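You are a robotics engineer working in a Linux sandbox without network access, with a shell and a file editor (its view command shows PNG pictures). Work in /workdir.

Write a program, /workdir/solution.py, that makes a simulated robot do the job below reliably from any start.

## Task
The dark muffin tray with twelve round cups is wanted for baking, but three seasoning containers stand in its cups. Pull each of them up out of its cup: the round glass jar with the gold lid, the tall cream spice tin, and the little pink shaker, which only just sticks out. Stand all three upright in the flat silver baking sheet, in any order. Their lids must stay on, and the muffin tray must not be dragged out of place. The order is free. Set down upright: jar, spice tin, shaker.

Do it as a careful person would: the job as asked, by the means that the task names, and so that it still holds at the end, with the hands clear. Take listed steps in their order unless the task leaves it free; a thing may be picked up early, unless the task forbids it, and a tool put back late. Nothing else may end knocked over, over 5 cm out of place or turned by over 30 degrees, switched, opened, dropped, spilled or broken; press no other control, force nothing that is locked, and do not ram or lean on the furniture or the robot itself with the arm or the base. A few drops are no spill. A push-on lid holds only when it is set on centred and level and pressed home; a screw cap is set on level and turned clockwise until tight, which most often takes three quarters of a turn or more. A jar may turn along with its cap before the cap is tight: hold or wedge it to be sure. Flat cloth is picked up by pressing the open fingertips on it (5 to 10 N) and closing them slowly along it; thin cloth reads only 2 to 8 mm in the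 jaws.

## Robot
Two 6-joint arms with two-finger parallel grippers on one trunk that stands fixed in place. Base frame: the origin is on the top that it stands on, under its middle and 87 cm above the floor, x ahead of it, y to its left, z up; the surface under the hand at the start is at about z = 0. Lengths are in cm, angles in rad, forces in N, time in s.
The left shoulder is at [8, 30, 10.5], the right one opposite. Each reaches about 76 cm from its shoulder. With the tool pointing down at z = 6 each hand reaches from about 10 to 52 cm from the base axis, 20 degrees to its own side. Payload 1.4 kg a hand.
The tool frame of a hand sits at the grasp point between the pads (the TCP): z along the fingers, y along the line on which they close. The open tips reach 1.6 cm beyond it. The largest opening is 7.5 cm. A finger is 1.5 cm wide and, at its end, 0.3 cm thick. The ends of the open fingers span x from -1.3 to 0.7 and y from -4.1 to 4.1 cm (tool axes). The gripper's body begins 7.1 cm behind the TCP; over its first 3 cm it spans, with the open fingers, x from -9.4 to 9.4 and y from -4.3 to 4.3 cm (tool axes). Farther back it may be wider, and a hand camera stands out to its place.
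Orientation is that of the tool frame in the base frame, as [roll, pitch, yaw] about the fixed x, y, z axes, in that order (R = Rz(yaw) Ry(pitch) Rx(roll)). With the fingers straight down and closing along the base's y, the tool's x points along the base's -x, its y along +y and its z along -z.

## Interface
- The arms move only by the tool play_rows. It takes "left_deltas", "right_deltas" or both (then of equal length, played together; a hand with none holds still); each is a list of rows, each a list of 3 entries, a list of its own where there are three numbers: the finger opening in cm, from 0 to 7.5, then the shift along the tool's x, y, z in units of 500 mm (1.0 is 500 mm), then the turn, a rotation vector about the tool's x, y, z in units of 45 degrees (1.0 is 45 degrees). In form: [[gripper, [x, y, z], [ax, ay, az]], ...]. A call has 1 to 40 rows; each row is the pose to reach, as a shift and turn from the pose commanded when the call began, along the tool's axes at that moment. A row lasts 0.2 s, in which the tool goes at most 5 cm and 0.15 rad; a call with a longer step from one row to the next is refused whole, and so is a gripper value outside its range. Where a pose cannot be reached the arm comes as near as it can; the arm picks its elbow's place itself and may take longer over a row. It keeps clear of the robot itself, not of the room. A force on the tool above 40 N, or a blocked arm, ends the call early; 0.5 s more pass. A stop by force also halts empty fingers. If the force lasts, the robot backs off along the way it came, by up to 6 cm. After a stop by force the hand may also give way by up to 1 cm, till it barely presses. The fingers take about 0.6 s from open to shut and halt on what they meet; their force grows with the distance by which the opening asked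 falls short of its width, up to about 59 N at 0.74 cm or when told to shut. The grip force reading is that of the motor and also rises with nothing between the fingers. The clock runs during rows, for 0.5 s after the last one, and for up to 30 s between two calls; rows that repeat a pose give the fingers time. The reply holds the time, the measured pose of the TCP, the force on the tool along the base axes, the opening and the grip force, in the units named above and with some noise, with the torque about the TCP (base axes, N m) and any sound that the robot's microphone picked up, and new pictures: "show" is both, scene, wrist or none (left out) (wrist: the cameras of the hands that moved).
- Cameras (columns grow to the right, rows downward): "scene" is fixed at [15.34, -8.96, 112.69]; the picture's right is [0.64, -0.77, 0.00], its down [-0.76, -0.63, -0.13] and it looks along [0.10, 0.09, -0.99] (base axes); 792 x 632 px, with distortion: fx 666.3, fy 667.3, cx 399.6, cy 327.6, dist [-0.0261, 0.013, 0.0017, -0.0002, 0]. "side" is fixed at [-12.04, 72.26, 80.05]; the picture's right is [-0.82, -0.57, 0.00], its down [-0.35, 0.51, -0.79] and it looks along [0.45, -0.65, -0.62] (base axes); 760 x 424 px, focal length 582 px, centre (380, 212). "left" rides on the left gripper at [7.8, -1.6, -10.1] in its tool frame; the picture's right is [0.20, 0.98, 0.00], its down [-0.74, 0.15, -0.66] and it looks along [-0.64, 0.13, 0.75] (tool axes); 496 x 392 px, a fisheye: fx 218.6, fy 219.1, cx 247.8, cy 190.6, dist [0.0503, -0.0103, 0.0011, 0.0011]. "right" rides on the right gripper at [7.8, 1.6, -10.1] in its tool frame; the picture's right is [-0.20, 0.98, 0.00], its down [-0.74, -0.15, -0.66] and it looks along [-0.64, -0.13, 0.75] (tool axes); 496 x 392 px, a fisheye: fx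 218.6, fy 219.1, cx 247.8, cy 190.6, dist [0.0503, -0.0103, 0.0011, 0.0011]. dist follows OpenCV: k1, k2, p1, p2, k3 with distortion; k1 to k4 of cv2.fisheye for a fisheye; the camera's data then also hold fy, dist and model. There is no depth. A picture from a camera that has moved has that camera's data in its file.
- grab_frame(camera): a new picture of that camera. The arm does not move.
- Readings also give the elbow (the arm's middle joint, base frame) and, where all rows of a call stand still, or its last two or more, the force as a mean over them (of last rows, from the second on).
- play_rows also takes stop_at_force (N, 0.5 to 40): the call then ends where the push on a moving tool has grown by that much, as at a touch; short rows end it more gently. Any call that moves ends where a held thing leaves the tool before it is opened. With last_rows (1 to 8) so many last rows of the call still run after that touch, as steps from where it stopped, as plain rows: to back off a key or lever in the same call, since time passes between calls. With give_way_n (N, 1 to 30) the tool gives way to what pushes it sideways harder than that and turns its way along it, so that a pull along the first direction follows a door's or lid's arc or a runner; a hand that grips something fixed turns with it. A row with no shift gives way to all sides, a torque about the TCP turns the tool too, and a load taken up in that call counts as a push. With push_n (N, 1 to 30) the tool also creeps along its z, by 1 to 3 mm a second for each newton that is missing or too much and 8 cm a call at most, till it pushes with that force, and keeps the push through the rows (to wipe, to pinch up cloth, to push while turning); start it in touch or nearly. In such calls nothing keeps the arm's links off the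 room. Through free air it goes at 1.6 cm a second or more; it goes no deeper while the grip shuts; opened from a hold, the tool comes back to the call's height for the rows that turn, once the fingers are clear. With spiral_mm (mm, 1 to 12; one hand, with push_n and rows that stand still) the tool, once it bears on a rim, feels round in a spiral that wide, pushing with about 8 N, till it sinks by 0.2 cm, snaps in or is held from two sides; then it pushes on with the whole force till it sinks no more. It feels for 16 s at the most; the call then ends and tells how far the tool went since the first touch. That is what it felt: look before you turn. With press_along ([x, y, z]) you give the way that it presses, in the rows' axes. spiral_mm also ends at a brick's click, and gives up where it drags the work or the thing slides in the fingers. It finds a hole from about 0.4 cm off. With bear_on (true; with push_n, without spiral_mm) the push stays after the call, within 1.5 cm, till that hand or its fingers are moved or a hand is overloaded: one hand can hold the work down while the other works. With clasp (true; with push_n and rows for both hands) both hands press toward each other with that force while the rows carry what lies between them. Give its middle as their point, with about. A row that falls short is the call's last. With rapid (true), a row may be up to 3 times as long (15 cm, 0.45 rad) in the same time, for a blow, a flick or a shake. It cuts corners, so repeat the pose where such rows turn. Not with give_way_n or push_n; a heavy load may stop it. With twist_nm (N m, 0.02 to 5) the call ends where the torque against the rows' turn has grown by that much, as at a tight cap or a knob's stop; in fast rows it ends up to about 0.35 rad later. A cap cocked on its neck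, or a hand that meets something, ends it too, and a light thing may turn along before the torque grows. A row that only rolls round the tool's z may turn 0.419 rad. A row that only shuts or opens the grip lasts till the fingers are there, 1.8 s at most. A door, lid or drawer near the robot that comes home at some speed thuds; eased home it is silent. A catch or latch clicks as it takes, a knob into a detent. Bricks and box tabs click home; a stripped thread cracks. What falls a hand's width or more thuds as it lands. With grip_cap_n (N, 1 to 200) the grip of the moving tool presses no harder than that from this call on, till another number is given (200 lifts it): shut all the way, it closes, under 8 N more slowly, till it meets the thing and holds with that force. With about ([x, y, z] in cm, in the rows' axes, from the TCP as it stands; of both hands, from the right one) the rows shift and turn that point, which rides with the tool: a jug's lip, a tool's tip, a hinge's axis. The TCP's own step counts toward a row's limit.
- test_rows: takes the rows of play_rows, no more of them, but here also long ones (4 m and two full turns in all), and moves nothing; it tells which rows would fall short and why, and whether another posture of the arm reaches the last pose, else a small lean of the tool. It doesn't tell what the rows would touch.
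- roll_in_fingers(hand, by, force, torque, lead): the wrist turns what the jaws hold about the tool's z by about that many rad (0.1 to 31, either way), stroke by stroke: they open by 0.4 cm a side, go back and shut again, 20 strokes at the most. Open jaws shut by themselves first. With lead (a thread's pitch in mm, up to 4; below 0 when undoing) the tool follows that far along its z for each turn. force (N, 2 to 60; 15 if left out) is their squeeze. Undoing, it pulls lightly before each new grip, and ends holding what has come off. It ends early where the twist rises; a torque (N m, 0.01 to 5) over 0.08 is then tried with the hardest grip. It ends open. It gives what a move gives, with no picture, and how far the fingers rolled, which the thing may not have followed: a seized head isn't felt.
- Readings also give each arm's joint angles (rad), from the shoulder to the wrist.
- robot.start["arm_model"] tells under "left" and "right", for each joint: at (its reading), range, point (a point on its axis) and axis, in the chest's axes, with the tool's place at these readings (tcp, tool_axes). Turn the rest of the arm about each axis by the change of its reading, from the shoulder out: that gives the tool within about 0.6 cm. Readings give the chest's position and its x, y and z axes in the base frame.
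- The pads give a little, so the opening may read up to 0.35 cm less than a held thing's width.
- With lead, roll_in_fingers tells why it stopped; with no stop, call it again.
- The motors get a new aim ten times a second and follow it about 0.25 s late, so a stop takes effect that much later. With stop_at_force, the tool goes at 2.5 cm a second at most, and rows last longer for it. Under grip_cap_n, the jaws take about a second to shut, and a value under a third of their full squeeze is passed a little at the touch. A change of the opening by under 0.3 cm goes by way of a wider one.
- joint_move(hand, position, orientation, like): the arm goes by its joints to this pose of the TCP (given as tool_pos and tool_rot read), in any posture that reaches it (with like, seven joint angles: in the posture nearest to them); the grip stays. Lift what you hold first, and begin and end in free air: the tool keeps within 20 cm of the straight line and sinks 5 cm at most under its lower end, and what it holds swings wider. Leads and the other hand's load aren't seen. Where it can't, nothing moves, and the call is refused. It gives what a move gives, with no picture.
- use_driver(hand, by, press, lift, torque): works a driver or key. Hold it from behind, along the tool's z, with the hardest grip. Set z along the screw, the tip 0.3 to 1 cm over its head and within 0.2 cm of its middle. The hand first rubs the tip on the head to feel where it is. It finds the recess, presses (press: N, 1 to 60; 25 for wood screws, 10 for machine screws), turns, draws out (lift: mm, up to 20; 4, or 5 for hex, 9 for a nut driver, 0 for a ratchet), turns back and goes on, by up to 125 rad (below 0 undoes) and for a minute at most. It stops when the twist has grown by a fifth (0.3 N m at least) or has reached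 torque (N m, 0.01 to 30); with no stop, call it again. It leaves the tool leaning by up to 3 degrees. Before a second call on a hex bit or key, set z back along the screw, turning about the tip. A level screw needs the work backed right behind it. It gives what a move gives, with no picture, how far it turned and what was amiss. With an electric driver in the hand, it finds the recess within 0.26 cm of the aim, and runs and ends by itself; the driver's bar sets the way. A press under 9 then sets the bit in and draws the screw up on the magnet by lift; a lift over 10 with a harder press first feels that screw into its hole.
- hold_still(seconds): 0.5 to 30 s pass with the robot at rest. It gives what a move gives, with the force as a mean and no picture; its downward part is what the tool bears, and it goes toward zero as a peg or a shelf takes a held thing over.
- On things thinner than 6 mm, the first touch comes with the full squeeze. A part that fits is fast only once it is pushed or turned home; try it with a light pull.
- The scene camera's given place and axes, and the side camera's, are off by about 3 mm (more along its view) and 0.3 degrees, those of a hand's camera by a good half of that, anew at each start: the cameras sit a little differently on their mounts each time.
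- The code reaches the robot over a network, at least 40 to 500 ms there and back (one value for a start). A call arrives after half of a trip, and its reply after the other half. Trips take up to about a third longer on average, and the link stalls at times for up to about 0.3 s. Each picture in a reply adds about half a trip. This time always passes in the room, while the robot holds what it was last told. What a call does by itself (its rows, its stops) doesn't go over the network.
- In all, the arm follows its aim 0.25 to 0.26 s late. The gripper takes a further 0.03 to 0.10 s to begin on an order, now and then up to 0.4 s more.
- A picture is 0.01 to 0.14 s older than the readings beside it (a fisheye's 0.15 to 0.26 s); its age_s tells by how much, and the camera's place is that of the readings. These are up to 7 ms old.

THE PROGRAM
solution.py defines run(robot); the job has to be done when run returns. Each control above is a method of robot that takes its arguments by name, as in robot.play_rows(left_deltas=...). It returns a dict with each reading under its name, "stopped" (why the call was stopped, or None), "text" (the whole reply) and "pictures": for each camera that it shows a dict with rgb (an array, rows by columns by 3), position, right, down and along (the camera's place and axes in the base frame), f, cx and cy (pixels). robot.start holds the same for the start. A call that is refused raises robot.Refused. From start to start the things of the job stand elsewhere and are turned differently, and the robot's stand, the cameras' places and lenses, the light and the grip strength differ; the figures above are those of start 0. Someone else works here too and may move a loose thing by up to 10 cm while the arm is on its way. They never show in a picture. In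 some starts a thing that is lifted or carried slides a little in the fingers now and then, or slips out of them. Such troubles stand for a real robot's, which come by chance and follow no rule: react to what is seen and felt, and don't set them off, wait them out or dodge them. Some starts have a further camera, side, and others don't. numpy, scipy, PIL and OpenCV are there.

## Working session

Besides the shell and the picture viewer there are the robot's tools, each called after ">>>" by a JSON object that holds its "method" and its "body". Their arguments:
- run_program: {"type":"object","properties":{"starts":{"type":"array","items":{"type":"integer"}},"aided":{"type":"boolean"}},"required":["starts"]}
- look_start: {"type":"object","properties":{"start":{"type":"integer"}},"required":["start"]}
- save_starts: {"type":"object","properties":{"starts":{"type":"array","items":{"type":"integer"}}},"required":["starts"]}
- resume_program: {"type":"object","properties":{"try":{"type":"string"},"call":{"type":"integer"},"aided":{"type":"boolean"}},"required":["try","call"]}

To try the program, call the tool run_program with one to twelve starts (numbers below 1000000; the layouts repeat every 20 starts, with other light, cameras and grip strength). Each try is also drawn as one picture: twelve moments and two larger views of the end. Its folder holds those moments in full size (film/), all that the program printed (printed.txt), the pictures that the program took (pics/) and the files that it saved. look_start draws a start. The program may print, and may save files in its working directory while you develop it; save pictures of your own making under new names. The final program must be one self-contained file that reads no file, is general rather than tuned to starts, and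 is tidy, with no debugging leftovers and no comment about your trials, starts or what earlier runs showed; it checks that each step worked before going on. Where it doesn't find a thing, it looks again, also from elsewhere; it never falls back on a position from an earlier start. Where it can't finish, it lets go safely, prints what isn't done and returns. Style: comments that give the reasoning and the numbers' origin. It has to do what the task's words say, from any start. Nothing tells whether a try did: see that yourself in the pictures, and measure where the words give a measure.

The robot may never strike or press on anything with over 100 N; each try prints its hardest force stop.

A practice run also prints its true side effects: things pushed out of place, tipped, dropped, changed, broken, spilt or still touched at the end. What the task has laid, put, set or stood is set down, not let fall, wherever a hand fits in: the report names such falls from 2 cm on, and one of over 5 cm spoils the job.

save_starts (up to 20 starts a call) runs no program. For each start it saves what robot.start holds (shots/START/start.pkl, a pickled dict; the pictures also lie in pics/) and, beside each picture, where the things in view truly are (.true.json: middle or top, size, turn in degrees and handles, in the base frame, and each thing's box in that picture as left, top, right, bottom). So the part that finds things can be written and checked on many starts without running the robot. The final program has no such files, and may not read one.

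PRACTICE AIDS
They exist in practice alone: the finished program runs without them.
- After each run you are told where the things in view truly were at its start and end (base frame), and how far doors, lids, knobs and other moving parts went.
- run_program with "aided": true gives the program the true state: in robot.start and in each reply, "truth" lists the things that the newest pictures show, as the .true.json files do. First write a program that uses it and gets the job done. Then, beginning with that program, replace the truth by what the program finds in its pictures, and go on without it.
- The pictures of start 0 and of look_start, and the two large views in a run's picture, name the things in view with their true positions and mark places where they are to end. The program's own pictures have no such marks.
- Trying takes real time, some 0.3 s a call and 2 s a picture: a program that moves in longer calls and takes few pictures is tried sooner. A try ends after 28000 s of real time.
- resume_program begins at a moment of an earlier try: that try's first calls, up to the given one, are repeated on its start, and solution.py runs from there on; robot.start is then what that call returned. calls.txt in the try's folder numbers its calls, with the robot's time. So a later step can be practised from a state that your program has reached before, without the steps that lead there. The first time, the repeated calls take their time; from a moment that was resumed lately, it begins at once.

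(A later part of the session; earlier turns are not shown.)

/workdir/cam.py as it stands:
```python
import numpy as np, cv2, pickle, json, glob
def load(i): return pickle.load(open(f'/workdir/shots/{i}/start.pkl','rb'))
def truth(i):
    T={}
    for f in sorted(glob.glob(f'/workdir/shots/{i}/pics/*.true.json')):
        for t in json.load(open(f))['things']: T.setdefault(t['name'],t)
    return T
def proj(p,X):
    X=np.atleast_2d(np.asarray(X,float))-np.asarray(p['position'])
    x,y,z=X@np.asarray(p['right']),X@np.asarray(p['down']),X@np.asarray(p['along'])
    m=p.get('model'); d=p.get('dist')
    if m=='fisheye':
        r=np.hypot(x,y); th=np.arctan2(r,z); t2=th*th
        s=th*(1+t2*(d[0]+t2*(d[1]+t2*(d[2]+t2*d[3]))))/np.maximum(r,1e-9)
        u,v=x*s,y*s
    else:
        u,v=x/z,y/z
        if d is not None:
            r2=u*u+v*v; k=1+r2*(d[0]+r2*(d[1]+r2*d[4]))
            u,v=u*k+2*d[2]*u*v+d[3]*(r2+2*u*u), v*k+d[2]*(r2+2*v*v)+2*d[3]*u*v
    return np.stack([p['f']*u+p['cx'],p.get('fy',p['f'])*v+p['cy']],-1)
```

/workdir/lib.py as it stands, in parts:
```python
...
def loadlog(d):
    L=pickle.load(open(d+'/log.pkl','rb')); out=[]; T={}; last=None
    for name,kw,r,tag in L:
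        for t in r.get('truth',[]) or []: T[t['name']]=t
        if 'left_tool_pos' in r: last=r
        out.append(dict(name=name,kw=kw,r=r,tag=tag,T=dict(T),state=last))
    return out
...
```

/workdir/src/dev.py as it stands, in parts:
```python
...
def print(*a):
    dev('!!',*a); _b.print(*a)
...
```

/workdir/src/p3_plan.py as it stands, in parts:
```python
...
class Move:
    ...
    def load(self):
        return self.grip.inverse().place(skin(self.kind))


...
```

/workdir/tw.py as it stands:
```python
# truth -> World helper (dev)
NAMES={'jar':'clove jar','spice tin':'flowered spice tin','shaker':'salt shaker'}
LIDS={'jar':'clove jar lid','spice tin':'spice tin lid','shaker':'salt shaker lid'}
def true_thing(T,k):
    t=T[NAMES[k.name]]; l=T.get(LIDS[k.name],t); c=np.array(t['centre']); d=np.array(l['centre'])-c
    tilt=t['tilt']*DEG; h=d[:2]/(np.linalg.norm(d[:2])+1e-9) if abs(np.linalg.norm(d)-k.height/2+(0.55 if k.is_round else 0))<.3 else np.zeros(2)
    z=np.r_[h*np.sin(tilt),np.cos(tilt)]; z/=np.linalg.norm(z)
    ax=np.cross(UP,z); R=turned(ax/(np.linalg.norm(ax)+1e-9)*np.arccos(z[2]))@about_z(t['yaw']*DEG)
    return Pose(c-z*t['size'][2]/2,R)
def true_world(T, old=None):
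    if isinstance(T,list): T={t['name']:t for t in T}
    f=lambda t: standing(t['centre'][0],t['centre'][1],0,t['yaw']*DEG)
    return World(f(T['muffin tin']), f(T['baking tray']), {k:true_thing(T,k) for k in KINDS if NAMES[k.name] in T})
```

View /workdir/start0/pics/000_side.png

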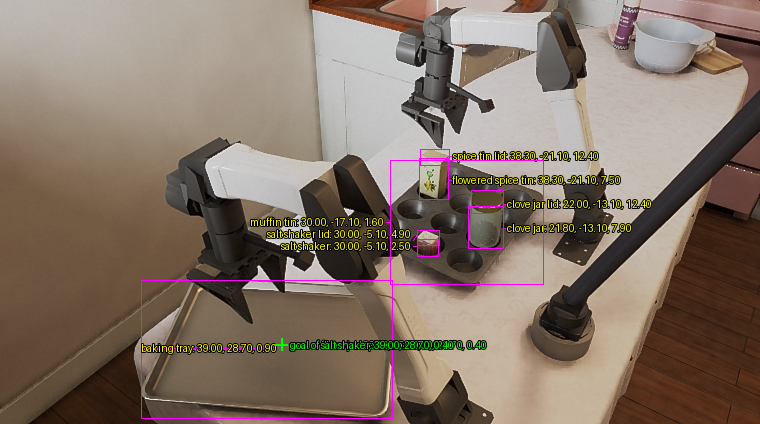

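```bash
cd /workdir && cat src/x4.py; sed -n 1,140p runs/011_start64/detail.txt | cut -c1-190
```

```text
def work(self):
    for hand in self.hands.values(): self.park(hand)
    self.survey(); arms=[h.arm for h in self.hands.values()]
    object.__setattr__(TIN,'hold',3.2)
    for kind,variants,n in XS:
      with going_on():
        self.survey()
        m=best_move(arms,kind,self.world); hand=self.hands[m.arm.side]
        if not hand.has_looked: self.overlook(hand,self.world.tray.at); hand.look(self.world); m=best_move([hand.arm],kind,self.world)
        def tp(): return true_thing(_R.truth,kind)
        def lid(): 
            b,l=_R.truth[NAMES[kind.name]],_R.truth[LIDS[kind.name]]
            return np.linalg.norm(np.array(b['centre'])-l['centre']),b['tilt'],l['tilt']
        self.take(hand,m); lid0=lid()[0]
        dev('XX lean',kind.name,np.arccos(-hand.pose.axes[2,2])/DEG,m.width)
        self.stand(hand,m); dev('XX first',np.round(m.grip.at,1),lid()); dev_tag('X')
        op=min(m.width+2,7.5)
        hand.set_jaws(op); hand.follow(hand.pose.backed(2.),1.); pic=hand.picture()
        p,sup,_=refine([pic],kind,self.world.things[kind],self.world,(0.5,0.5,0.5,0.01,0.01,0.06)); off=p.at-tp().at; dev('XX off',np.round(off,1),sup)
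        heading=np.arctan2(hand.pose.axes[1,2],hand.pose.axes[0,2]); lean=np.clip(np.arccos(-hand.pose.axes[2,2])+5*DEG,0,40*DEG); home=tp().at.copy()
        for i in range(n):
            hold,dd=variants[i%len(variants)]; t=tp().shifted(off)
            if tilt_of(t)>10*DEG or abs(lid()[0]-lid0)>0.25: dev('XX broken',lid()); break
            hd=heading if kind.is_round else t.yaw+np.pi/2*np.round(wrap(heading-t.yaw)/(np.pi/2)); out=np.r_[np.cos(hd),np.sin(hd),0]
            hand.follow(leaning(t.at+UP*hold+out*dd,hd,lean).backed(0 if kind.is_round else PINCH),1.5); hand.set_jaws(0)
            start=hand.pose; rel0=start.inverse()@middle_of(kind,tp().shifted(off)); last=[0]
            dev('GRIP',kind.name,hand.side,*np.round(off,3))
            def note(s):
                t=tp(); rel=hand.pose.inverse()@middle_of(kind,t.shifted(off)); d=hand.pose.axes@(rel.at-rel0.at)
                if -d[2]-last[0]>0.4 or s=='righted':
                    hand.robot.grab_frame(camera=hand.side); hand.robot.grab_frame(camera='scene')
                    dev('XX',kind.name[:3],i,'hold',hold,dd,s,'slid %.1f out %.1f swing %d'%(-d[2],d@out,np.arcsin(t.axes[:,2]@out)/DEG),'lid %.2f tilt %d/%d'%lid(),'op',hand.opening)
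                last[0]=-d[2]
            hand.follow(start.shifted(UP*4),1.0); note('lift')
            w=Pose(start.at+UP*4+np.outer([1,0,1,0],UP*1.5)+np.outer([1,2,1,0],-out*1.5),np.array([start.axes]*4))
            hand.follow(w,1.5); note('carry')
            if not hand.holds: break
            t=tp().shifted(off)
            if tilt_of(t)>8*DEG:
                ax=np.cross(t.axes[:,2],UP); R=turned(ax/np.linalg.norm(ax)*tilt_of(t)); c=hand.pose.at
                with going_on(): hand.follow(Pose(c+UP*1,R@hand.pose.axes),1.5)
                t=tp().shifted(off); note('righted')
            hand.follow(hand.pose.shifted((home+off-t.at)*(1,1,0)+UP*(SHEET_FLOOR+0.3-tp().place(skin(kind))[:,2].min())),1.0)
            for _ in range(6):
                if tp().place(skin(kind))[:,2].min()<SHEET_FLOOR+0.12: break
                hand.shift(-UP*0.25)
            hand.set_jaws(op)
        dev('XX end',kind.name,i,lid())
      with going_on():
        self.withdraw(hand,m); self.park(hand); self.fixed_picture(); self.fixed_picture('side')
Job.work=work
XS=[(TIN,[(3.2,0),(3.2,-0.4),(3.2,-0.8)],24),(JAR,[(5.0,0),(5.0,-0.4),(5.0,0.4)],18),(SHAKER,[(2.7,0),(2.1,0),(2.1,-0.4)],18)]
  1        l t7 [10.8 57.6 24. ] err [-0.   -0.02 -0.04] 0.1 F [0.5, 0.4, -0.1] op 7.5 g 0.1  
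  2        r t14 [ 10.9 -57.5  23.9] err [ 0.06  0.07 -0.14] 0.2 F [0.6, -0.1, 0.1] op 7.5 g 0.0  
  3        tray [ 33.8 -15.4] sheet [35.7 23.2] 175
  3           jar  [ 25.6 -11.4   3.3] tilt 1 TRUE d[0.1 0.1 0.2] ang 2 (tilt 2)
  3           spice tin  [ 42.2 -19.3   3. ] tilt 0 TRUE d[0.2 0.1 0.1] ang 0 (tilt 0)
  3           shaker  [33.8 -3.3  0.4] tilt 0 TRUE d[0.1 0.1 0. ] ang 0 (tilt 0)
  4        tray [ 33.8 -15.4] sheet [35.7 23.2] 175
  4           jar  [ 25.7 -11.4   3. ] tilt 0 TRUE d[ 0.2  0.1 -0.1] ang 2 (tilt 2)
  4           spice tin  [ 42.2 -19.3   3. ] tilt 0 TRUE d[0.2 0.1 0.1] ang 0 (tilt 0)
  4           shaker  [33.8 -3.4  0.4] tilt 0 TRUE d[0.1 0.  0. ] ang 0 (tilt 0)
  5        r t26 [ 29.  -17.9  22.2] err [ 0.04 -0.03  0.23] 0.4 F [1.3, 0.7, 0.0] op 7.5 g 0.1  
  6        look 303 0.83 [-0.48 -0.13  0.35] [-1.8  0.4  1.8]
  7 pre    r t29 [ 37.4 -19.3  16.1] err [-0.29 -0.05 -0.01] 0.7 F [1.4, 1.2, 2.8] op 6.51 g 0.2  
  9 pre    look 251 0.91 [-0.08  0.14  0.  ] [-0.1  0.3 -0.1]
  9 pre    thing 0.77 134 TRUE d[0.2 0.1 0.1] ang 0 (tilt 0)
 10 mid    r t33 [ 39.6 -19.3  12.2] err [ 0.03 -0.04  0.18] 0.8 F [-0.7, 0.5, 1.2] op 6.51 g 0.1  
 11 mid    look 233 0.94 [-0.03 -0.05  0.03] [-0.1  0.1  0. ]
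 11 mid    thing 0.85 184 TRUE d[0.2 0.1 0.1] ang 0 (tilt 0)
 12 in     r t36 [ 41.5 -19.2   8. ] err [0.07 0.02 0.04] 0.6 F [-2.6, -0.6, 1.3] op 6.51 g 0.0  
 13 in     r t37 [ 41.9 -19.4   7. ] err [ 0.06 -0.11 -0.03] 0.4 F [-0.8, -0.3, 0.6] op 6.51 g 0.1  
 14 grip   r t39 [ 41.9 -19.3   7. ] err [ 0.    0.06 -0.01] 0.1 F [-1.3, 0.3, 3.8] op 3.42 g 52.9  
 14 grip   XX lean spice tin 24.52067550781195 3.5
 15 lift   r t41 [ 41.9 -19.3   9.9] err [ 0.03  0.02 -0.4 ] 0.2 F [1.1, 0.4, -1.1] op 3.42 g 52.5  
 16 lift   held [-0.3 -0.1  4.1] tilt 1 TRUE d[0.1 0.1 0. ] ang 1 (tilt 0)
 17 carry  r t48 [22.4 17.1  9.1] err [-0.02 -0.17  0.21] 0.4 F [-2.0, -4.8, -2.3] op 3.4 g 52.3  
 18 carry  held [-0.4 -0.1  4.5] tilt 1 TRUE d[-0.3  0.5  0.6] ang 0 (tilt 0)
 20 down   r t52 [22.5 17.2  6.4] err [0.03 0.01 0.13] 0.1 F [-1.0, 0.1, -0.1] op 3.4 g 52.4  
 21 down   r t54 [22.4 17.1  5.7] err [-0.1  -0.09 -0.27] 0.2 F [2.7, 8.7, 0.7] op 3.4 g 52.4  
 22 down   r t55 [22.4 17.1  5.6] err [-0.04 -0.02  0.23] 0.1 F [1.7, 5.3, 3.8] op 3.4 g 52.2  
 23 down   r t56 [22.4 17.1  5.5] err [0.04 0.01 0.29] 0.3 F [1.0, 2.9, 7.5] op 3.4 g 51.7  
 24 down   held [-0.6 -0.1  4.4] tilt 0 TRUE d[-0.3  0.8  0.6] ang 1 (tilt 0)
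 24 down   XX first [-0.6 -0.1  4.4] (np.float64(4.801041553663122), 1, 1)
 25 X      r t59 [22.4 17.1  5.3] err [ 0.02  0.05 -0.16] 0.2 F [-1.0, -2.5, 0.2] op 5.5 g 0.4  
 26 X      r t60 [22.3 16.6  6.8] err [ 0.14  0.18 -0.35] 0.1 F [-0.1, 0.7, -2.4] op 5.5 g 0.1  
 27 X      XX off [-0.2  0.4  0.5] 0.7478991596638656
 28 X      r t62 [22.4 17.1  5. ] err [-0.15 -0.19  0.03] 0.3 F [0.3, -0.3, 0.8] op 5.5 g 0.1  
 29 X      r t64 [22.5 17.2  5.1] err [0.01 0.05 0.12] 0.3 F [0.8, 1.4, -0.6] op 3.4 g 52.1  
 29 X      GRIP spice tin right -0.168 0.416 0.525
 30 X      r t66 [22.5 17.3  9. ] err [ 0.06  0.08 -0.11] 0.2 F [0.7, 2.5, -0.5] op 3.4 g 52.0  
 31 X      r t69 [22.2 16.9  9.3] err [-0.21 -0.24  0.18] 0.4 F [-1.5, -4.3, -1.9] op 3.4 g 52.2  
 32 X      r t71 [22.4 17.3  5.4] err [-0.02  0.13  0.06] 0.2 F [-0.4, -1.2, 0.6] op 3.4 g 52.0  
 33 X      r t72 [22.5 17.3  5.2] err [0.05 0.04 0.07] 0.1 F [0.0, -0.1, 0.6] op 3.4 g 51.9  
 34 X      r t73 [22.6 17.3  5. ] err [ 0.08 -0.02  0.04] 0.1 F [-1.1, 0.4, 0.7] op 3.4 g 52.0  
 35 X      r t75 [22.6 17.5  4.9] err [ 0.02  0.17 -0.09] 0.3 F [-1.4, -3.8, -0.7] op 5.5 g 0.1  
 36 X      r t76 [22.4 17.   4.7] err [ 0.02 -0.1  -0.26] 0.4 F [1.7, 5.0, 0.1] op 5.5 g 0.0  
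 37 X      r t78 [22.4 17.1  5. ] err [-0.02  0.1   0.25] 0.4 F [-1.1, -3.9, -0.8] op 3.4 g 51.9  
 37 X      GRIP spice tin right -0.168 0.416 0.525
 38 X      r t80 [22.3 17.1  8.7] err [-0.05 -0.02 -0.23] 0.2 F [0.2, -0.3, -1.7] op 3.4 g 52.0  
 39 X      r t83 [22.4 16.9  9.1] err [-0.01 -0.28  0.13] 0.3 F [-2.8, -5.1, -1.7] op 3.4 g 51.5  
 40 X      r t85 [22.4 17.   5. ] err [-0.06  0.21  0.09] 0.3 F [-0.4, -0.4, 1.1] op 3.4 g 51.7  
 41 X      r t86 [22.4 16.9  4.7] err [ 0.   -0.07 -0.07] 0.2 F [0.3, 1.1, 1.2] op 3.4 g 52.0  
 42 X      r t88 [22.5 17.1  4.8] err [0.06 0.19 0.12] 0.1 F [-2.5, -4.7, -1.1] op 5.5 g 0.1  
 43 X      r t90 [22.2 16.6  4.7] err [-0.02 -0.14 -0.31] 0.3 F [2.8, 6.0, 0.6] op 5.5 g 0.1  
 44 X      r t92 [22.2 16.6  4.6] err [-0.05  0.   -0.01] 0.0 F [1.8, 4.5, 0.1] op 3.4 g 51.7  
 44 X      GRIP spice tin right -0.168 0.416 0.525
 45 X      r t94 [22.2 16.7  8.6] err [ 0.04  0.08 -0.06] 0.3 F [-0.5, -1.5, -2.9] op 3.4 g 51.5  
 46 X      r t96 [22.1 16.4  8.9] err [-0.04 -0.2   0.23] 0.4 F [-0.9, -4.3, -2.7] op 3.4 g 51.8  
 47 X      r t99 [22.3 16.5  4.9] err [0.08 0.06 0.06] 0.2 F [-0.2, 0.6, 0.3] op 3.4 g 51.8  
 48 X      r t100 [22.3 16.5  4.6] err [-0.01  0.   -0.03] 0.0 F [0.2, 1.2, 1.5] op 3.4 g 51.8  
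 49 X      r t102 [22.2 16.5  4.6] err [-0.07  0.06 -0.05] 0.3 F [0.8, 2.3, -0.2] op 5.5 g 0.1  
 50 X      r t103 [22.6 17.3  5.1] err [0.11 0.03 0.14] 0.3 F [-0.1, 1.7, 0.6] op 5.5 g 0.1  
 51 X      r t105 [22.6 17.3  5.1] err [-0.03 -0.02 -0.05] 0.1 F [0.1, 1.2, 1.5] op 3.4 g 52.0  
 51 X      GRIP spice tin right -0.168 0.416 0.525
 52 X      r t107 [22.6 17.4  8.8] err [ 0.05  0.1  -0.27] 0.2 F [1.7, 4.5, -1.4] op 3.4 g 51.3  
 53 X      r t110 [22.5 17.2  9.4] err [-0.11 -0.13  0.32] 0.3 F [-0.6, -1.6, -0.2] op 3.4 g 51.7  
 54 X      r t112 [22.6 17.2  5.4] err [ 0.07 -0.05  0.04] 0.2 F [-0.7, -3.2, 0.4] op 3.4 g 52.0  
 55 X      r t113 [22.6 17.3  5.1] err [-0.01  0.04  0.  ] 0.1 F [-0.5, -0.3, 0.8] op 3.4 g 52.6  
 56 X      r t115 [22.6 17.2  4.9] err [-0.07 -0.04 -0.19] 0.1 F [0.2, 2.4, 0.8] op 5.5 g 0.1  
 57 X      r t116 [22.5 17.1  4.9] err [ 0.14  0.12 -0.04] 0.2 F [1.3, 4.0, 1.2] op 5.5 g 0.0  
 58 X      r t118 [22.4 17.   4.9] err [-0.12 -0.03 -0.03] 0.2 F [1.1, 3.2, 0.2] op 3.4 g 51.8  
 58 X      GRIP spice tin right -0.168 0.416 0.525
 59 X      r t121 [22.6 17.1  9. ] err [0.18 0.07 0.13] 0.3 F [-0.9, -3.3, -2.3] op 3.4 g 52.1  
 60 X      r t123 [22.2 16.8  8.9] err [-0.21 -0.24 -0.03] 0.2 F [-0.7, -4.6, 0.1] op 3.4 g 51.9  
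 61 X      r t125 [22.4 17.1  5.4] err [0.05 0.09 0.27] 0.3 F [0.1, -0.6, 0.7] op 3.4 g 51.8  
 62 X      r t126 [22.4 17.1  5.1] err [-0.05  0.01 -0.07] 0.1 F [-0.4, -1.2, 0.2] op 3.4 g 52.0  
 63 X      r t128 [22.4 17.1  4.8] err [ 0.    0.01 -0.01] 0.0 F [1.2, 2.5, 4.9] op 3.4 g 51.9  
 64 X      r t130 [22.4 17.1  4.9] err [-0.02  0.02  0.05] 0.1 F [0.7, 0.1, 0.1] op 5.5 g 0.0  
 65 X      r t131 [22.3 16.6  4.5] err [ 0.02 -0.02 -0.43] 0.2 F [2.7, 6.0, 0.4] op 5.5 g 0.0  
 66 X      r t133 [22.2 16.7  4.6] err [-0.01  0.05  0.04] 0.1 F [-0.5, -0.5, 0.6] op 3.4 g 51.5  
 66 X      GRIP spice tin right -0.168 0.416 0.525
 67 X      r t135 [22.2 16.8  8.6] err [-0.06  0.14  0.03] 0.2 F [3.0, 4.4, 0.8] op 3.4 g 52.2  
 68 X      r t138 [22.4 16.6  8.7] err [ 0.15 -0.14  0.13] 0.3 F [-3.1, -6.6, -2.1] op 3.4 g 51.6  
 69 X      r t140 [22.5 16.4  4.9] err [ 0.01 -0.1   0.14] 0.2 F [0.1, -0.3, 0.9] op 3.4 g 52.1  
 70 X      r t141 [22.4 16.4  4.6] err [-0.11  0.01  0.  ] 0.1 F [-0.9, -0.8, 0.8] op 3.4 g 52.3  
 71 X      r t142 [22.4 16.4  4.5] err [0.02 0.   0.06] 0.1 F [0.8, 3.0, 3.9] op 3.4 g 51.7  
 72 X      r t145 [22.4 16.4  4.5] err [-0.01  0.02  0.04] 0.1 F [-0.2, 0.5, -0.3] op 5.5 g 0.0  
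 73 X      r t146 [22.8 17.3  4.8] err [ 0.15  0.18 -0.17] 0.4 F [-1.7, -5.9, -0.2] op 5.5 g 0.1  
 74 X      r t148 [22.8 17.4  4.9] err [-0.04  0.14  0.11] 0.4 F [1.4, 3.8, 4.3] op 3.42 g 51.7  
 74 X      GRIP spice tin right -0.168 0.416 0.525
 75 X      r t150 [22.8 17.3  8.5] err [-0.04 -0.1  -0.39] 0.8 F [0.0, -1.8, -2.3] op 3.42 g 51.9  
 76 X      r t153 [22.8 17.3  9.3] err [ 0.03 -0.14  0.35] 0.0 F [-3.1, -5.5, -1.3] op 3.42 g 51.5  
 77 X      r t155 [22.6 17.3  5.4] err [-0.09 -0.03  0.12] 0.1 F [0.1, -0.5, 1.8] op 3.42 g 51.4  
 78 X      r t156 [22.6 17.2  5. ] err [ 0.01 -0.02 -0.09] 0.1 F [0.3, 0.3, 0.9] op 3.42 g 51.5  
 79 X      r t158 [22.6 17.3  5. ] err [ 0.05  0.06 -0.06] 0.2 F [0.7, 1.5, 0.9] op 5.52 g 0.1  
 80 X      r t159 [22.6 17.   4.8] err [-0.03  0.15 -0.16] 0.6 F [2.0, 6.1, 0.7] op 5.52 g 0.1  
 81 X      r t161 [22.7 17.   4.9] err [ 0.06 -0.03  0.08] 0.3 F [0.0, -0.3, -0.5] op 3.4 g 52.3  
 81 X      GRIP spice tin right -0.168 0.416 0.525
 82 X      r t164 [22.6 16.9  8.5] err [-0.06 -0.09 -0.39] 0.3 F [-0.2, 0.0, -2.9] op 3.4 g 52.5  
 83 X      r t166 [22.6 16.9  9.3] err [-0.08 -0.07  0.44] 0.1 F [-2.0, -5.1, -1.8] op 3.4 g 51.9  
 84 X      r t168 [22.5 17.1  5.2] err [-0.    0.08  0.06] 0.2 F [1.2, 2.0, 1.9] op 3.4 g 52.0  
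 85 X      r t170 [22.5 17.   4.9] err [ 0.01 -0.08 -0.05] 0.0 F [0.8, 0.9, 0.9] op 3.4 g 52.4  
 86 X      r t172 [22.6 17.   4.9] err [0.05 0.01 0.  ] 0.2 F [0.3, 0.9, 0.8] op 5.5 g 0.1  
 87 X      r t173 [22.5 16.5  4.8] err [ 0.08  0.07 -0.21] 0.1 F [1.6, 4.7, 0.5] op 5.5 g 0.1  
 88 X      r t175 [22.5 16.5  4.8] err [0.01 0.01 0.07] 0.2 F [0.0, -0.6, -0.3] op 3.4 g 52.2  
 88 X      GRIP spice tin right -0.168 0.416 0.525
 89 X      r t177 [22.5 16.6  8.8] err [-0.01  0.06 -0.02] 0.1 F [-0.8, -1.5, -2.0] op 3.4 g 51.7  
 90 X      r t179 [22.5 16.3  8.9] err [-0.05 -0.23  0.08] 0.3 F [-2.3, -3.3, -1.1] op 3.4 g 52.6  
 91 X      r t181 [22.5 16.7  5.3] err [0.04 0.12 0.14] 0.1 F [-0.5, 1.5, 0.6] op 3.4 g 51.4  
 92 X      r t183 [22.5 16.7  4.9] err [-0.03 -0.06 -0.13] 0.2 F [-0.8, -1.6, -1.1] op 3.4 g 51.7  
 93 X      r t185 [22.5 16.7  4.8] err [ 0.06  0.06 -0.1 ] 0.4 F [0.3, 2.8, 0.7] op 5.5 g 0.0  
 94 X      r t186 [22.7 17.5  5.2] err [0.1  0.15 0.23] 0.7 F [-1.9, -5.5, -1.5] op 5.5 g 0.0  
 95 X      r t188 [22.6 17.5  5.2] err [-0.05  0.    0.02] 0.1 F [1.8, 4.0, 3.4] op 3.4 g 51.8  
 95 X      GRIP spice tin right -0.168 0.416 0.525
 96 X      r t190 [22.6 17.4  8.8] err [-0.06 -0.05 -0.38] 0.3 F [0.4, -0.7, -1.5] op 3.4 g 51.8  
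 97 X      r t193 [22.6 17.2  9.5] err [-0.07 -0.28  0.25] 0.5 F [-2.9, -7.7, -2.0] op 3.4 g 51.7  
 98 X      r t195 [22.8 17.4  6. ] err [0.12 0.2  0.19] 0.2 F [-0.3, -0.5, 0.7] op 3.4 g 52.1  
 99 X      r t196 [22.7 17.3  5.7] err [-0.08 -0.09 -0.09] 0.2 F [0.4, 0.2, 1.2] op 3.4 g 52.0  
100 X      r t198 [22.7 17.4  5.6] err [-0.04  0.02 -0.09] 0.1 F [-0.3, 0.2, 0.2] op 5.5 g 0.1  
101 X      r t199 [22.6 17.   4.8] err [ 0.1   0.1  -0.19] 0.2 F [1.8, 6.1, 1.7] op 5.5 g 0.1  
102 X      r t201 [22.6 17.1  5. ] err [0.01 0.05 0.21] 0.2 F [1.0, 0.8, 0.1] op 3.4 g 51.8  
102 X      GRIP spice tin right -0.168 0.416 0.525
103 X      r t203 [22.5 17.   8.6] err [-0.09 -0.05 -0.41] 0.2 F [-0.3, -1.8, -2.5] op 3.4 g 52.2  
105 X      XX spi 10 hold 3.2 -0.4 lift slid 0.9 out -0.0 swing 0 lid 4.90 tilt 1/1 op 3.4
106 X      r t206 [22.6 16.9  9.4] err [ 0.06 -0.17  0.44] 0.3 F [-2.2, -4.9, -2.4] op 3.4 g 52.3  
107 X      r t208 [22.4 16.9  6. ] err [-0.01  0.08 -0.14] 0.2 F [1.5, 4.9, 0.2] op 3.4 g 52.2  
108 X      r t211 [22.4 16.8  5.9] err [-0.02 -0.04 -0.13] 0.2 F [0.2, -0.7, -0.3] op 5.5 g 0.0  
109 X      r t212 [22.4 16.6  5.1] err [0.09 0.14 0.11] 0.2 F [0.7, 5.0, -0.2] op 5.5 g 0.2  
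110 X      r t214 [22.4 16.7  5.2] err [0.03 0.08 0.17] 0.2 F [0.6, 0.6, -1.1] op 3.4 g 51.8  
110 X      GRIP spice tin right -0.168 0.416 0.525
111 X      r t216 [22.3 16.6  8.9] err [-0.11 -0.11 -0.34] 0.4 F [0.2, 0.0, -1.9] op 3.51 g 0.1  
113 X      XX spi 11 hold 3.2 -0.8 lift slid 0.5 out 0.1 swing 0 lid 4.80 tilt 1/1 op 3.51
114 X      r t219 [22.5 16.6  9.5] err [ 0.05 -0.12  0.24] 0.3 F [-2.2, -4.6, -2.5] op 3.4 g 51.8  
115 X      r t221 [22.4 16.7  5.9] err [-0.06  0.13  0.18] 0.0 F [0.5, 0.0, 1.4] op 3.4 g 52.2  
116 X      r t222 [22.5 16.6  5.7] err [ 0.05 -0.04 -0.02] 0.0 F [0.6, -0.5, -0.8] op 3.4 g 52.0  
117 X      r t224 [22.4 16.7  5.4] err [-0.02  0.05 -0.01] 0.1 F [0.1, 0.6, 3.1] op 3.4 g 51.8  
118 X      r t226 [22.4 16.8  5.4] err [-0.01  0.11 -0.04] 0.1 F [-1.2, -3.4, -0.3] op 5.5 g 0.1  
119 X      r t227 [22.8 17.3  5. ] err [ 0.08 -0.    0.03] 0.7 F [-1.3, -4.6, -0.4] op 5.5 g 0.0  
120 X      r t229 [22.8 17.4  5. ] err [0.03 0.05 0.  ] 0.2 F [-2.1, -5.3, 0.6] op 3.4 g 51.9  
120 X      GRIP spice tin right -0.168 0.416 0.525
121 X      r t231 [22.7 17.4  8.6] err [-0.06 -0.01 -0.39] 0.5 F [0.0, -1.7, -2.5] op 3.4 g 51.8  
```

```bash
cd /workdir && cat > t_td.py <<'E'
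from lib import *
import glob
for d in sorted(glob.glob('runs/00[5-7]_*')+glob.glob('runs/01[01]_*')):
    if not os.path.exists(d+'/log.pkl'): continue
    L=loadlog(d); seq=[]
    def flush():
        if len(seq)>1:
            z=np.array([s[0] for s in seq]); F=np.array([s[1] for s in seq]); 
            print(d[5:],seq[0][2],'dz',' '.join('%.2f'%v for v in -np.diff(z[:,2])),'| Fz',' '.join('%.1f'%v for v in F[:,2]),'| xy %.1f'%np.linalg.norm(z[-1,:2]-z[0,:2]))
        seq.clear()
    for e in L:
        if e['tag']=='down' and e['name']=='play_rows':
            h='left' if 'left_deltas' in e['kw'] else 'right'; r=e['r']
            seq.append((r[h+'_tool_pos'],r[h+'_contact_force'],'%.1f'%r[h+'_opening']))
        else: flush()
E
python3 t_td.py
```

```text
005_start14 3.3 dz 0.47 0.37 0.35 0.39 0.16 0.16 | Fz 1.0 1.3 1.1 1.5 2.2 9.9 13.9 | xy 0.5
005_start14 6.2 dz 0.38 0.39 0.36 0.39 0.25 0.07 | Fz -0.4 0.4 -0.6 -1.2 -0.1 3.7 9.4 | xy 0.7
005_start14 3.5 dz 0.35 0.48 0.12 0.08 | Fz -1.8 0.6 0.5 2.2 3.7 | xy 0.5
005_start4 3.3 dz 0.33 0.42 0.36 0.40 0.36 0.37 0.48 0.40 0.47 0.30 0.39 0.50 0.31 0.32 | Fz 2.0 2.0 0.9 2.0 2.2 2.0 2.8 0.7 1.5 2.1 1.0 2.0 1.6 0.5 3.2 | xy 0.1
005_start4 3.3 dz 0.30 0.41 0.44 0.39 0.42 0.40 0.37 0.41 0.32 0.42 0.43 0.36 0.38 0.35 | Fz 1.8 1.6 1.1 1.5 1.3 1.4 0.8 1.3 1.4 1.5 1.0 1.5 0.6 1.2 6.0 | xy 0.1
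005_start4 3.3 dz 0.36 0.33 0.48 0.31 0.37 0.47 0.47 0.33 0.41 0.31 0.48 0.40 0.40 0.30 | Fz 1.5 1.4 1.4 1.1 1.7 1.8 1.4 1.5 0.7 0.9 1.6 1.5 1.7 1.1 4.5 | xy 0.3
005_start4 3.5 dz 0.80 0.34 0.27 0.13 0.15 | Fz -0.2 -0.1 0.1 2.0 2.7 2.8 | xy 0.3
007_start15 3.3 dz 0.44 0.41 0.36 0.39 0.11 0.07 | Fz 2.0 1.6 1.6 0.4 1.1 6.1 12.3 | xy 0.7
007_start15 6.0 dz 0.44 0.32 0.43 0.35 -0.01 | Fz 0.2 -1.1 0.2 -0.8 2.2 5.6 | xy 0.7
007_start15 3.4 dz 0.41 0.38 0.06 0.09 | Fz -0.6 -0.2 1.0 2.4 5.0 | xy 0.3
007_start16 3.3 dz 0.37 0.39 0.42 0.28 0.14 0.31 0.14 0.17 | Fz 0.8 1.0 1.8 1.4 6.6 16.7 21.0 28.3 31.3 | xy 0.8
007_start16 6.1 dz 0.45 0.39 0.45 0.38 0.08 0.05 | Fz -0.9 -0.3 -0.4 0.1 3.4 10.0 13.4 | xy 1.0
007_start16 3.4 dz 0.38 0.18 0.08 | Fz 0.8 1.4 1.8 3.7 | xy 0.4
007_start17 2.7 dz 0.33 0.50 0.25 0.09 | Fz 1.7 1.2 -0.9 4.9 9.0 | xy 0.2
007_start17 6.1 dz 0.39 0.44 0.39 0.44 0.21 0.07 | Fz 0.7 -0.7 -0.5 0.4 -0.9 1.3 3.7 | xy 0.7
007_start17 4.9 dz 0.47 0.39 0.40 0.26 0.16 0.17 | Fz 1.2 1.4 1.2 0.6 5.6 11.6 12.7 | xy 0.6
007_start18 3.3 dz 0.46 0.36 0.41 0.34 0.06 0.20 | Fz 1.9 0.6 1.4 0.7 4.0 13.7 18.9 | xy 0.4
007_start18 6.0 dz 0.49 0.35 0.38 0.47 0.03 -0.01 | Fz -0.4 0.4 0.7 1.2 -0.6 2.4 4.9 | xy 0.7
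007_start18 3.4 dz 0.22 0.31 0.22 -0.02 | Fz 0.4 0.0 1.0 2.2 3.9 | xy 0.5
007_start19 3.3 dz 0.46 0.38 0.32 0.51 0.16 0.08 | Fz 1.4 1.2 1.1 1.3 2.3 8.5 13.5 | xy 0.5
007_start19 6.0 dz 0.34 0.44 0.44 0.33 0.33 0.01 | Fz -0.4 0.7 0.3 -2.0 0.7 0.8 7.9 | xy 0.9
007_start19 3.4 dz 0.28 0.26 0.11 0.18 | Fz 7.9 7.3 10.7 13.6 13.9 | xy 0.7
007_start2 3.4 dz 0.35 0.46 0.05 0.13 | Fz -0.2 0.6 3.9 5.6 9.1 | xy 0.4
007_start2 2.7 dz 0.34 0.38 0.41 0.33 0.10 0.35 0.16 0.16 | Fz 0.5 1.4 0.3 1.0 5.2 16.3 19.1 30.4 33.6 | xy 0.4
007_start2 5.5 dz 0.35 0.37 0.41 0.44 0.09 0.07 | Fz 0.2 -0.7 -0.6 0.4 0.4 3.1 4.0 | xy 0.6
007_start4 3.3 dz 0.29 0.44 0.38 0.34 0.30 0.08 0.24 | Fz 2.1 1.7 0.9 0.8 1.1 6.7 15.1 21.0 | xy 0.2
007_start4 6.2 dz 0.43 0.24 0.13 | Fz -0.8 -1.3 -0.9 2.8 | xy 0.5
007_start4 3.4 dz 0.06 0.08 | Fz 3.7 5.1 5.1 | xy 0.3
007_start4 3.4 dz 0.07 0.09 | Fz 3.1 3.4 5.7 | xy 0.4
007_start4 3.4 dz 0.07 0.09 | Fz 2.2 2.8 3.8 | xy 0.3
007_start5 3.4 dz 0.45 0.36 0.41 0.28 0.26 0.08 | Fz 1.3 1.9 0.8 0.9 1.2 6.2 12.5 | xy 0.5
007_start5 3.4 dz 0.28 0.11 0.09 | Fz 0.4 0.4 5.9 7.2 | xy 0.2
007_start5 6.1 dz 0.35 0.45 0.33 0.45 0.35 0.23 0.07 | Fz -1.6 1.0 -0.4 0.2 0.6 -0.4 1.9 4.9 | xy 0.8
010_start19 3.4 dz 0.49 0.44 0.36 0.08 0.09 | Fz 1.3 0.5 0.6 0.5 6.9 11.5 | xy 0.2
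010_start2 3.4 dz 0.30 0.42 0.23 0.07 | Fz 0.5 1.8 1.2 3.9 9.3 | xy 0.4
010_start22 3.4 dz 0.37 0.36 0.07 0.10 | Fz 1.5 0.7 1.3 7.1 10.3 | xy 0.4
010_start4 3.4 dz 0.29 0.40 0.18 0.05 | Fz -0.2 0.0 0.3 2.0 4.4 | xy 0.3
010_start44 3.4 dz 0.52 0.34 0.14 0.04 | Fz 0.0 0.2 0.8 4.3 8.2 | xy 0.1
011_start19 3.4 dz 0.41 0.35 0.09 0.09 | Fz 0.9 0.3 2.9 4.9 12.0 | xy 0.3
011_start19 5.5 dz 0.41 0.36 0.43 0.44 0.09 0.09 | Fz 0.4 -0.7 -0.8 -0.8 -0.4 1.6 2.9 | xy 0.6
011_start19 2.7 dz 0.47 0.41 0.41 0.33 0.38 0.10 0.15 | Fz 1.0 0.7 0.9 2.2 1.2 2.3 14.0 21.1 | xy 0.1
011_start2 3.4 dz 0.37 0.39 0.16 0.07 | Fz 0.6 1.9 0.5 5.8 9.8 | xy 0.5
011_start2 6.1 dz 0.38 0.43 0.40 0.37 0.12 0.08 | Fz 0.6 0.1 0.0 0.3 0.2 4.6 11.5 | xy 1.1
011_start2 2.7 dz 0.35 0.51 0.28 0.44 0.18 0.25 0.16 -0.27 | Fz 1.2 0.5 1.0 1.5 1.8 16.3 26.0 35.1 12.5 | xy 0.3
011_start24 3.4 dz 0.22 0.35 0.09 0.06 | Fz 0.8 1.2 4.9 8.3 10.9 | xy 0.1
011_start24 6.0 dz 0.33 0.51 0.44 0.01 0.05 | Fz 0.7 0.5 0.1 -0.2 2.2 3.0 | xy 0.7
011_start24 2.7 dz 0.37 0.37 0.51 0.35 0.37 0.12 0.23 | Fz 1.5 1.0 1.6 1.5 1.0 2.5 15.5 21.3 | xy 0.1
011_start39 3.4 dz 0.38 0.25 0.11 0.10 | Fz 1.1 0.4 1.5 10.5 10.8 | xy 0.1
011_start39 6.1 dz 0.51 0.31 0.42 0.46 0.42 0.11 -0.01 | Fz -0.6 0.0 -0.9 0.1 -0.5 -0.2 2.0 4.4 | xy 0.8
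011_start39 3.4 dz 0.42 0.41 0.31 0.37 0.43 0.06 0.11 | Fz 1.2 0.9 0.8 0.6 1.1 0.8 12.2 19.7 | xy 0.1
011_start4 6.1 dz 0.49 0.41 0.25 0.09 | Fz 0.2 -0.2 -1.0 0.9 6.7 | xy 0.2
011_start4 2.7 dz 0.39 0.44 0.34 0.38 0.21 0.08 | Fz 0.9 2.3 0.3 0.7 1.5 8.0 16.7 | xy 0.0
011_start44 3.4 dz 0.32 0.22 0.13 | Fz 0.2 1.1 3.7 7.3 | xy 0.1
011_start44 6.1 dz 0.35 0.51 0.30 0.47 0.17 0.07 | Fz 0.8 0.3 -0.9 0.0 -1.3 2.4 7.3 | xy 0.7
011_start44 2.7 dz 0.37 0.41 0.40 0.46 0.25 0.10 | Fz 1.1 1.4 0.9 0.9 1.2 5.6 19.1 | xy 0.0
011_start64 3.4 dz 0.67 0.17 0.11 | Fz -0.1 0.7 3.8 7.5 | xy 0.1
011_start64 6.0 dz 0.39 0.45 0.04 0.06 | Fz -0.3 0.0 -0.9 2.3 4.1 | xy 0.8
011_start64 2.7 dz 0.41 0.51 0.30 0.42 0.28 0.10 0.34 0.26 -0.41 | Fz 1.3 0.5 1.6 1.6 1.4 8.2 19.9 21.6 32.6 16.8 | xy 0.5
```

```bash
cd /workdir && grep -h "XX jar" runs/01[01]*/detail.txt runs/009*/detail.txt | cut -c1-150 | head -70; grep -h "!!" runs/011*/detail.txt | cut -c1-220
```

```text
286 X      XX jar 4 hold 5.0 -0.4 lift slid 0.4 out -0.1 swing 0 lid 4.50 tilt 1/1 op 6.1
303 X      XX jar 6 hold 5.0 0 lift slid 3.7 out -0.1 swing 0 lid 4.50 tilt 0/0 op 6.21
321 X      XX jar 8 hold 5.0 0.4 carry slid 0.7 out -0.1 swing -2 lid 4.61 tilt 3/3 op 6.0
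330 X      XX jar 9 hold 5.0 0 lift slid 0.4 out -0.1 swing 0 lid 4.60 tilt 1/1 op 6.0
340 X      XX jar 10 hold 5.0 -0.4 lift slid 0.6 out -0.2 swing 0 lid 4.60 tilt 0/0 op 6.01
343 X      XX jar 10 hold 5.0 -0.4 carry slid 5.2 out 0.4 swing 0 lid 4.50 tilt 1/1 op 6.06
365 X      XX jar 13 hold 5.0 -0.4 lift slid 3.9 out -0.4 swing 0 lid 4.50 tilt 0/0 op 6.02
390 X      XX jar 16 hold 5.0 -0.4 carry slid 4.9 out 0.2 swing 0 lid 4.50 tilt 0/0 op 6.06
309 X      XX jar 7 hold 5.0 -0.4 lift slid 2.6 out 0.0 swing 0 lid 4.60 tilt 1/1 op 6.05
340 X      XX jar 11 hold 5.0 0.4 carry slid 0.6 out -0.1 swing -2 lid 4.51 tilt 3/3 op 6.0
364 X      XX jar 14 hold 5.0 0.4 carry slid 4.6 out 0.9 swing 0 lid 4.51 tilt 2/2 op 6.03
255 X      XX jar 1 hold 5.0 -0.4 carry slid 4.3 out 0.2 swing 0 lid 4.50 tilt 0/0 op 6.05
323 X      XX jar 12 hold 5.0 0 lift slid 0.5 out 0.0 swing 0 lid 4.60 tilt 1/1 op 5.99
351 X      XX jar 16 hold 5.0 -0.4 carry slid 4.7 out 0.3 swing 0 lid 4.50 tilt 0/0 op 6.02
300 X      XX jar 7 hold 5.0 -0.4 lift slid 0.5 out -0.0 swing 0 lid 4.60 tilt 1/1 op 5.98
337 X      XX jar 12 hold 5.0 0 lift slid 2.7 out -0.1 swing 0 lid 4.60 tilt 1/1 op 6.0
 88 X      XX jar 5 hold 5.0 0.4 carry slid 4.9 out 0.5 swing 0 lid 4.60 tilt 0/0 op 6.01
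290 X      XX jar 5 hold 5.0 0.4 carry slid 4.5 out 1.3 swing 0 lid 4.50 tilt 1/1 op 6.1
360 X      XX jar 14 hold 5.0 0.4 carry slid 0.5 out 0.0 swing 0 lid 4.50 tilt 1/1 op 5.99
373 X      XX jar 15 hold 5.0 0 carry slid 0.8 out -0.0 swing -1 lid 4.60 tilt 2/2 op 5.98
381 X      XX jar 16 hold 5.0 -0.4 lift slid 3.8 out 0.1 swing 0 lid 4.60 tilt 1/1 op 6.03
416 down   !! Trouble: the right hand was stopped: stopped in row 2 (right hand): the force on the tool passed its limit at 50 N (the readings are from after the stop); the commanded pose is now the measured one.
 18 carry  !! Trouble: there is no way to stand the spice tin on the sheet.
347 back   !! Not done: the jar does not stand on the baking sheet.
347 back   !! Not done: the spice tin does not stand on the baking sheet.
422 down   !! Trouble: the left hand was stopped: stopped in row 3 (left hand): the force on the tool passed its limit at 44 N (the readings are from after the stop); the commanded pose is now the measured one.
```

```bash
cd /workdir && cat > t_short.py <<'E'
from lib import *
import re,collections
seen=collections.Counter()
for d in sorted(glob.glob('runs/0*')):
    if not os.path.exists(d+'/log.pkl'): continue
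    try: L=pickle.load(open(d+'/log.pkl','rb'))
    except Exception as ex: continue
    for i,e in enumerate(L):
        r=e[2]
        t=r.get('text','') or ''
        ls=[l for l in t.split('\n') if not re.match(r'(left|right)_|clock|chest|truth|  ',l)]
        for l in ls:
            k=re.sub(r'[-\d.]+','#',l)[:150]
            if seen[k]==0 and 'pics' not in l: print(d[5:],i,'stopped=',bool(r.get('stopped')),'|',l[:330])
            seen[k]+=1
E
python3 t_short.py | head -50; ls runs/007_start2; cat runs/007_start2/printed.txt | head; grep -h "XX lean spice" runs/011*/detail.txt
```

```text
003_start0 1 stopped= False | left joints allow a turn about the tool's z of: [2.094, -2.094]
003_start0 2 stopped= False | right joints allow a turn about the tool's z of: [2.094, -2.094]
003_start0 3 stopped= False | taken
004_start1 92 stopped= False | left hand out of reach, approached as far as the arm can: row 1 (row 1: the arm can't take that pose from this posture; short by 0.0 cm and 0.052 rad)
004_start11 59 stopped= False | heard: pop
004_start11 61 stopped= False | heard: snap
004_start4 48 stopped= True | stopped in row 9 (right hand): the held thing left the tool; the commanded pose is now the measured one
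004_start5 92 stopped= False | right hand out of reach, approached as far as the arm can: row 1 (row 1: the arm can't take that pose from this posture; short by 0.0 cm and 0.07 rad)
007_start19 141 stopped= False | left hand out of reach, approached as far as the arm can: row 8 (row 8: joint 4 at its end (1 is at the shoulder); short by 1.3 cm and 0.0 rad)
010_start2 100 stopped= True | stopped in row 7 (left hand): the held thing left the tool; the commanded pose is now the measured one
011_start2 416 stopped= True | stops so far: 1, the hardest at 50 N
011_start2 416 stopped= True | stopped in row 2 (right hand): the force on the tool passed its limit at 50 N (the readings are from after the stop); the commanded pose is now the measured one
011_start64 422 stopped= True | stopped in row 3 (left hand): the force on the tool passed its limit at 44 N (the readings are from after the stop); the commanded pose is now the measured one
calls.txt
detail.txt
film
film.png
log.pkl
pics
printed.txt
solution.py
Trouble: the left hand fell short of its goal.
Trouble: the jar does not touch down.
 14 grip   XX lean spice tin 35.33422454360438 3.5
 14 grip   XX lean spice tin 35.12130055941934 3.5
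 14 grip   XX lean spice tin 24.06323554666785 3.5
 14 grip   XX lean spice tin 29.823336364064925 3.5
 14 grip   XX lean spice tin 25.123085660769274 3.5
 14 grip   XX lean spice tin 24.647401162220138 3.5
 14 grip   XX lean spice tin 24.52067550781195 3.5
```

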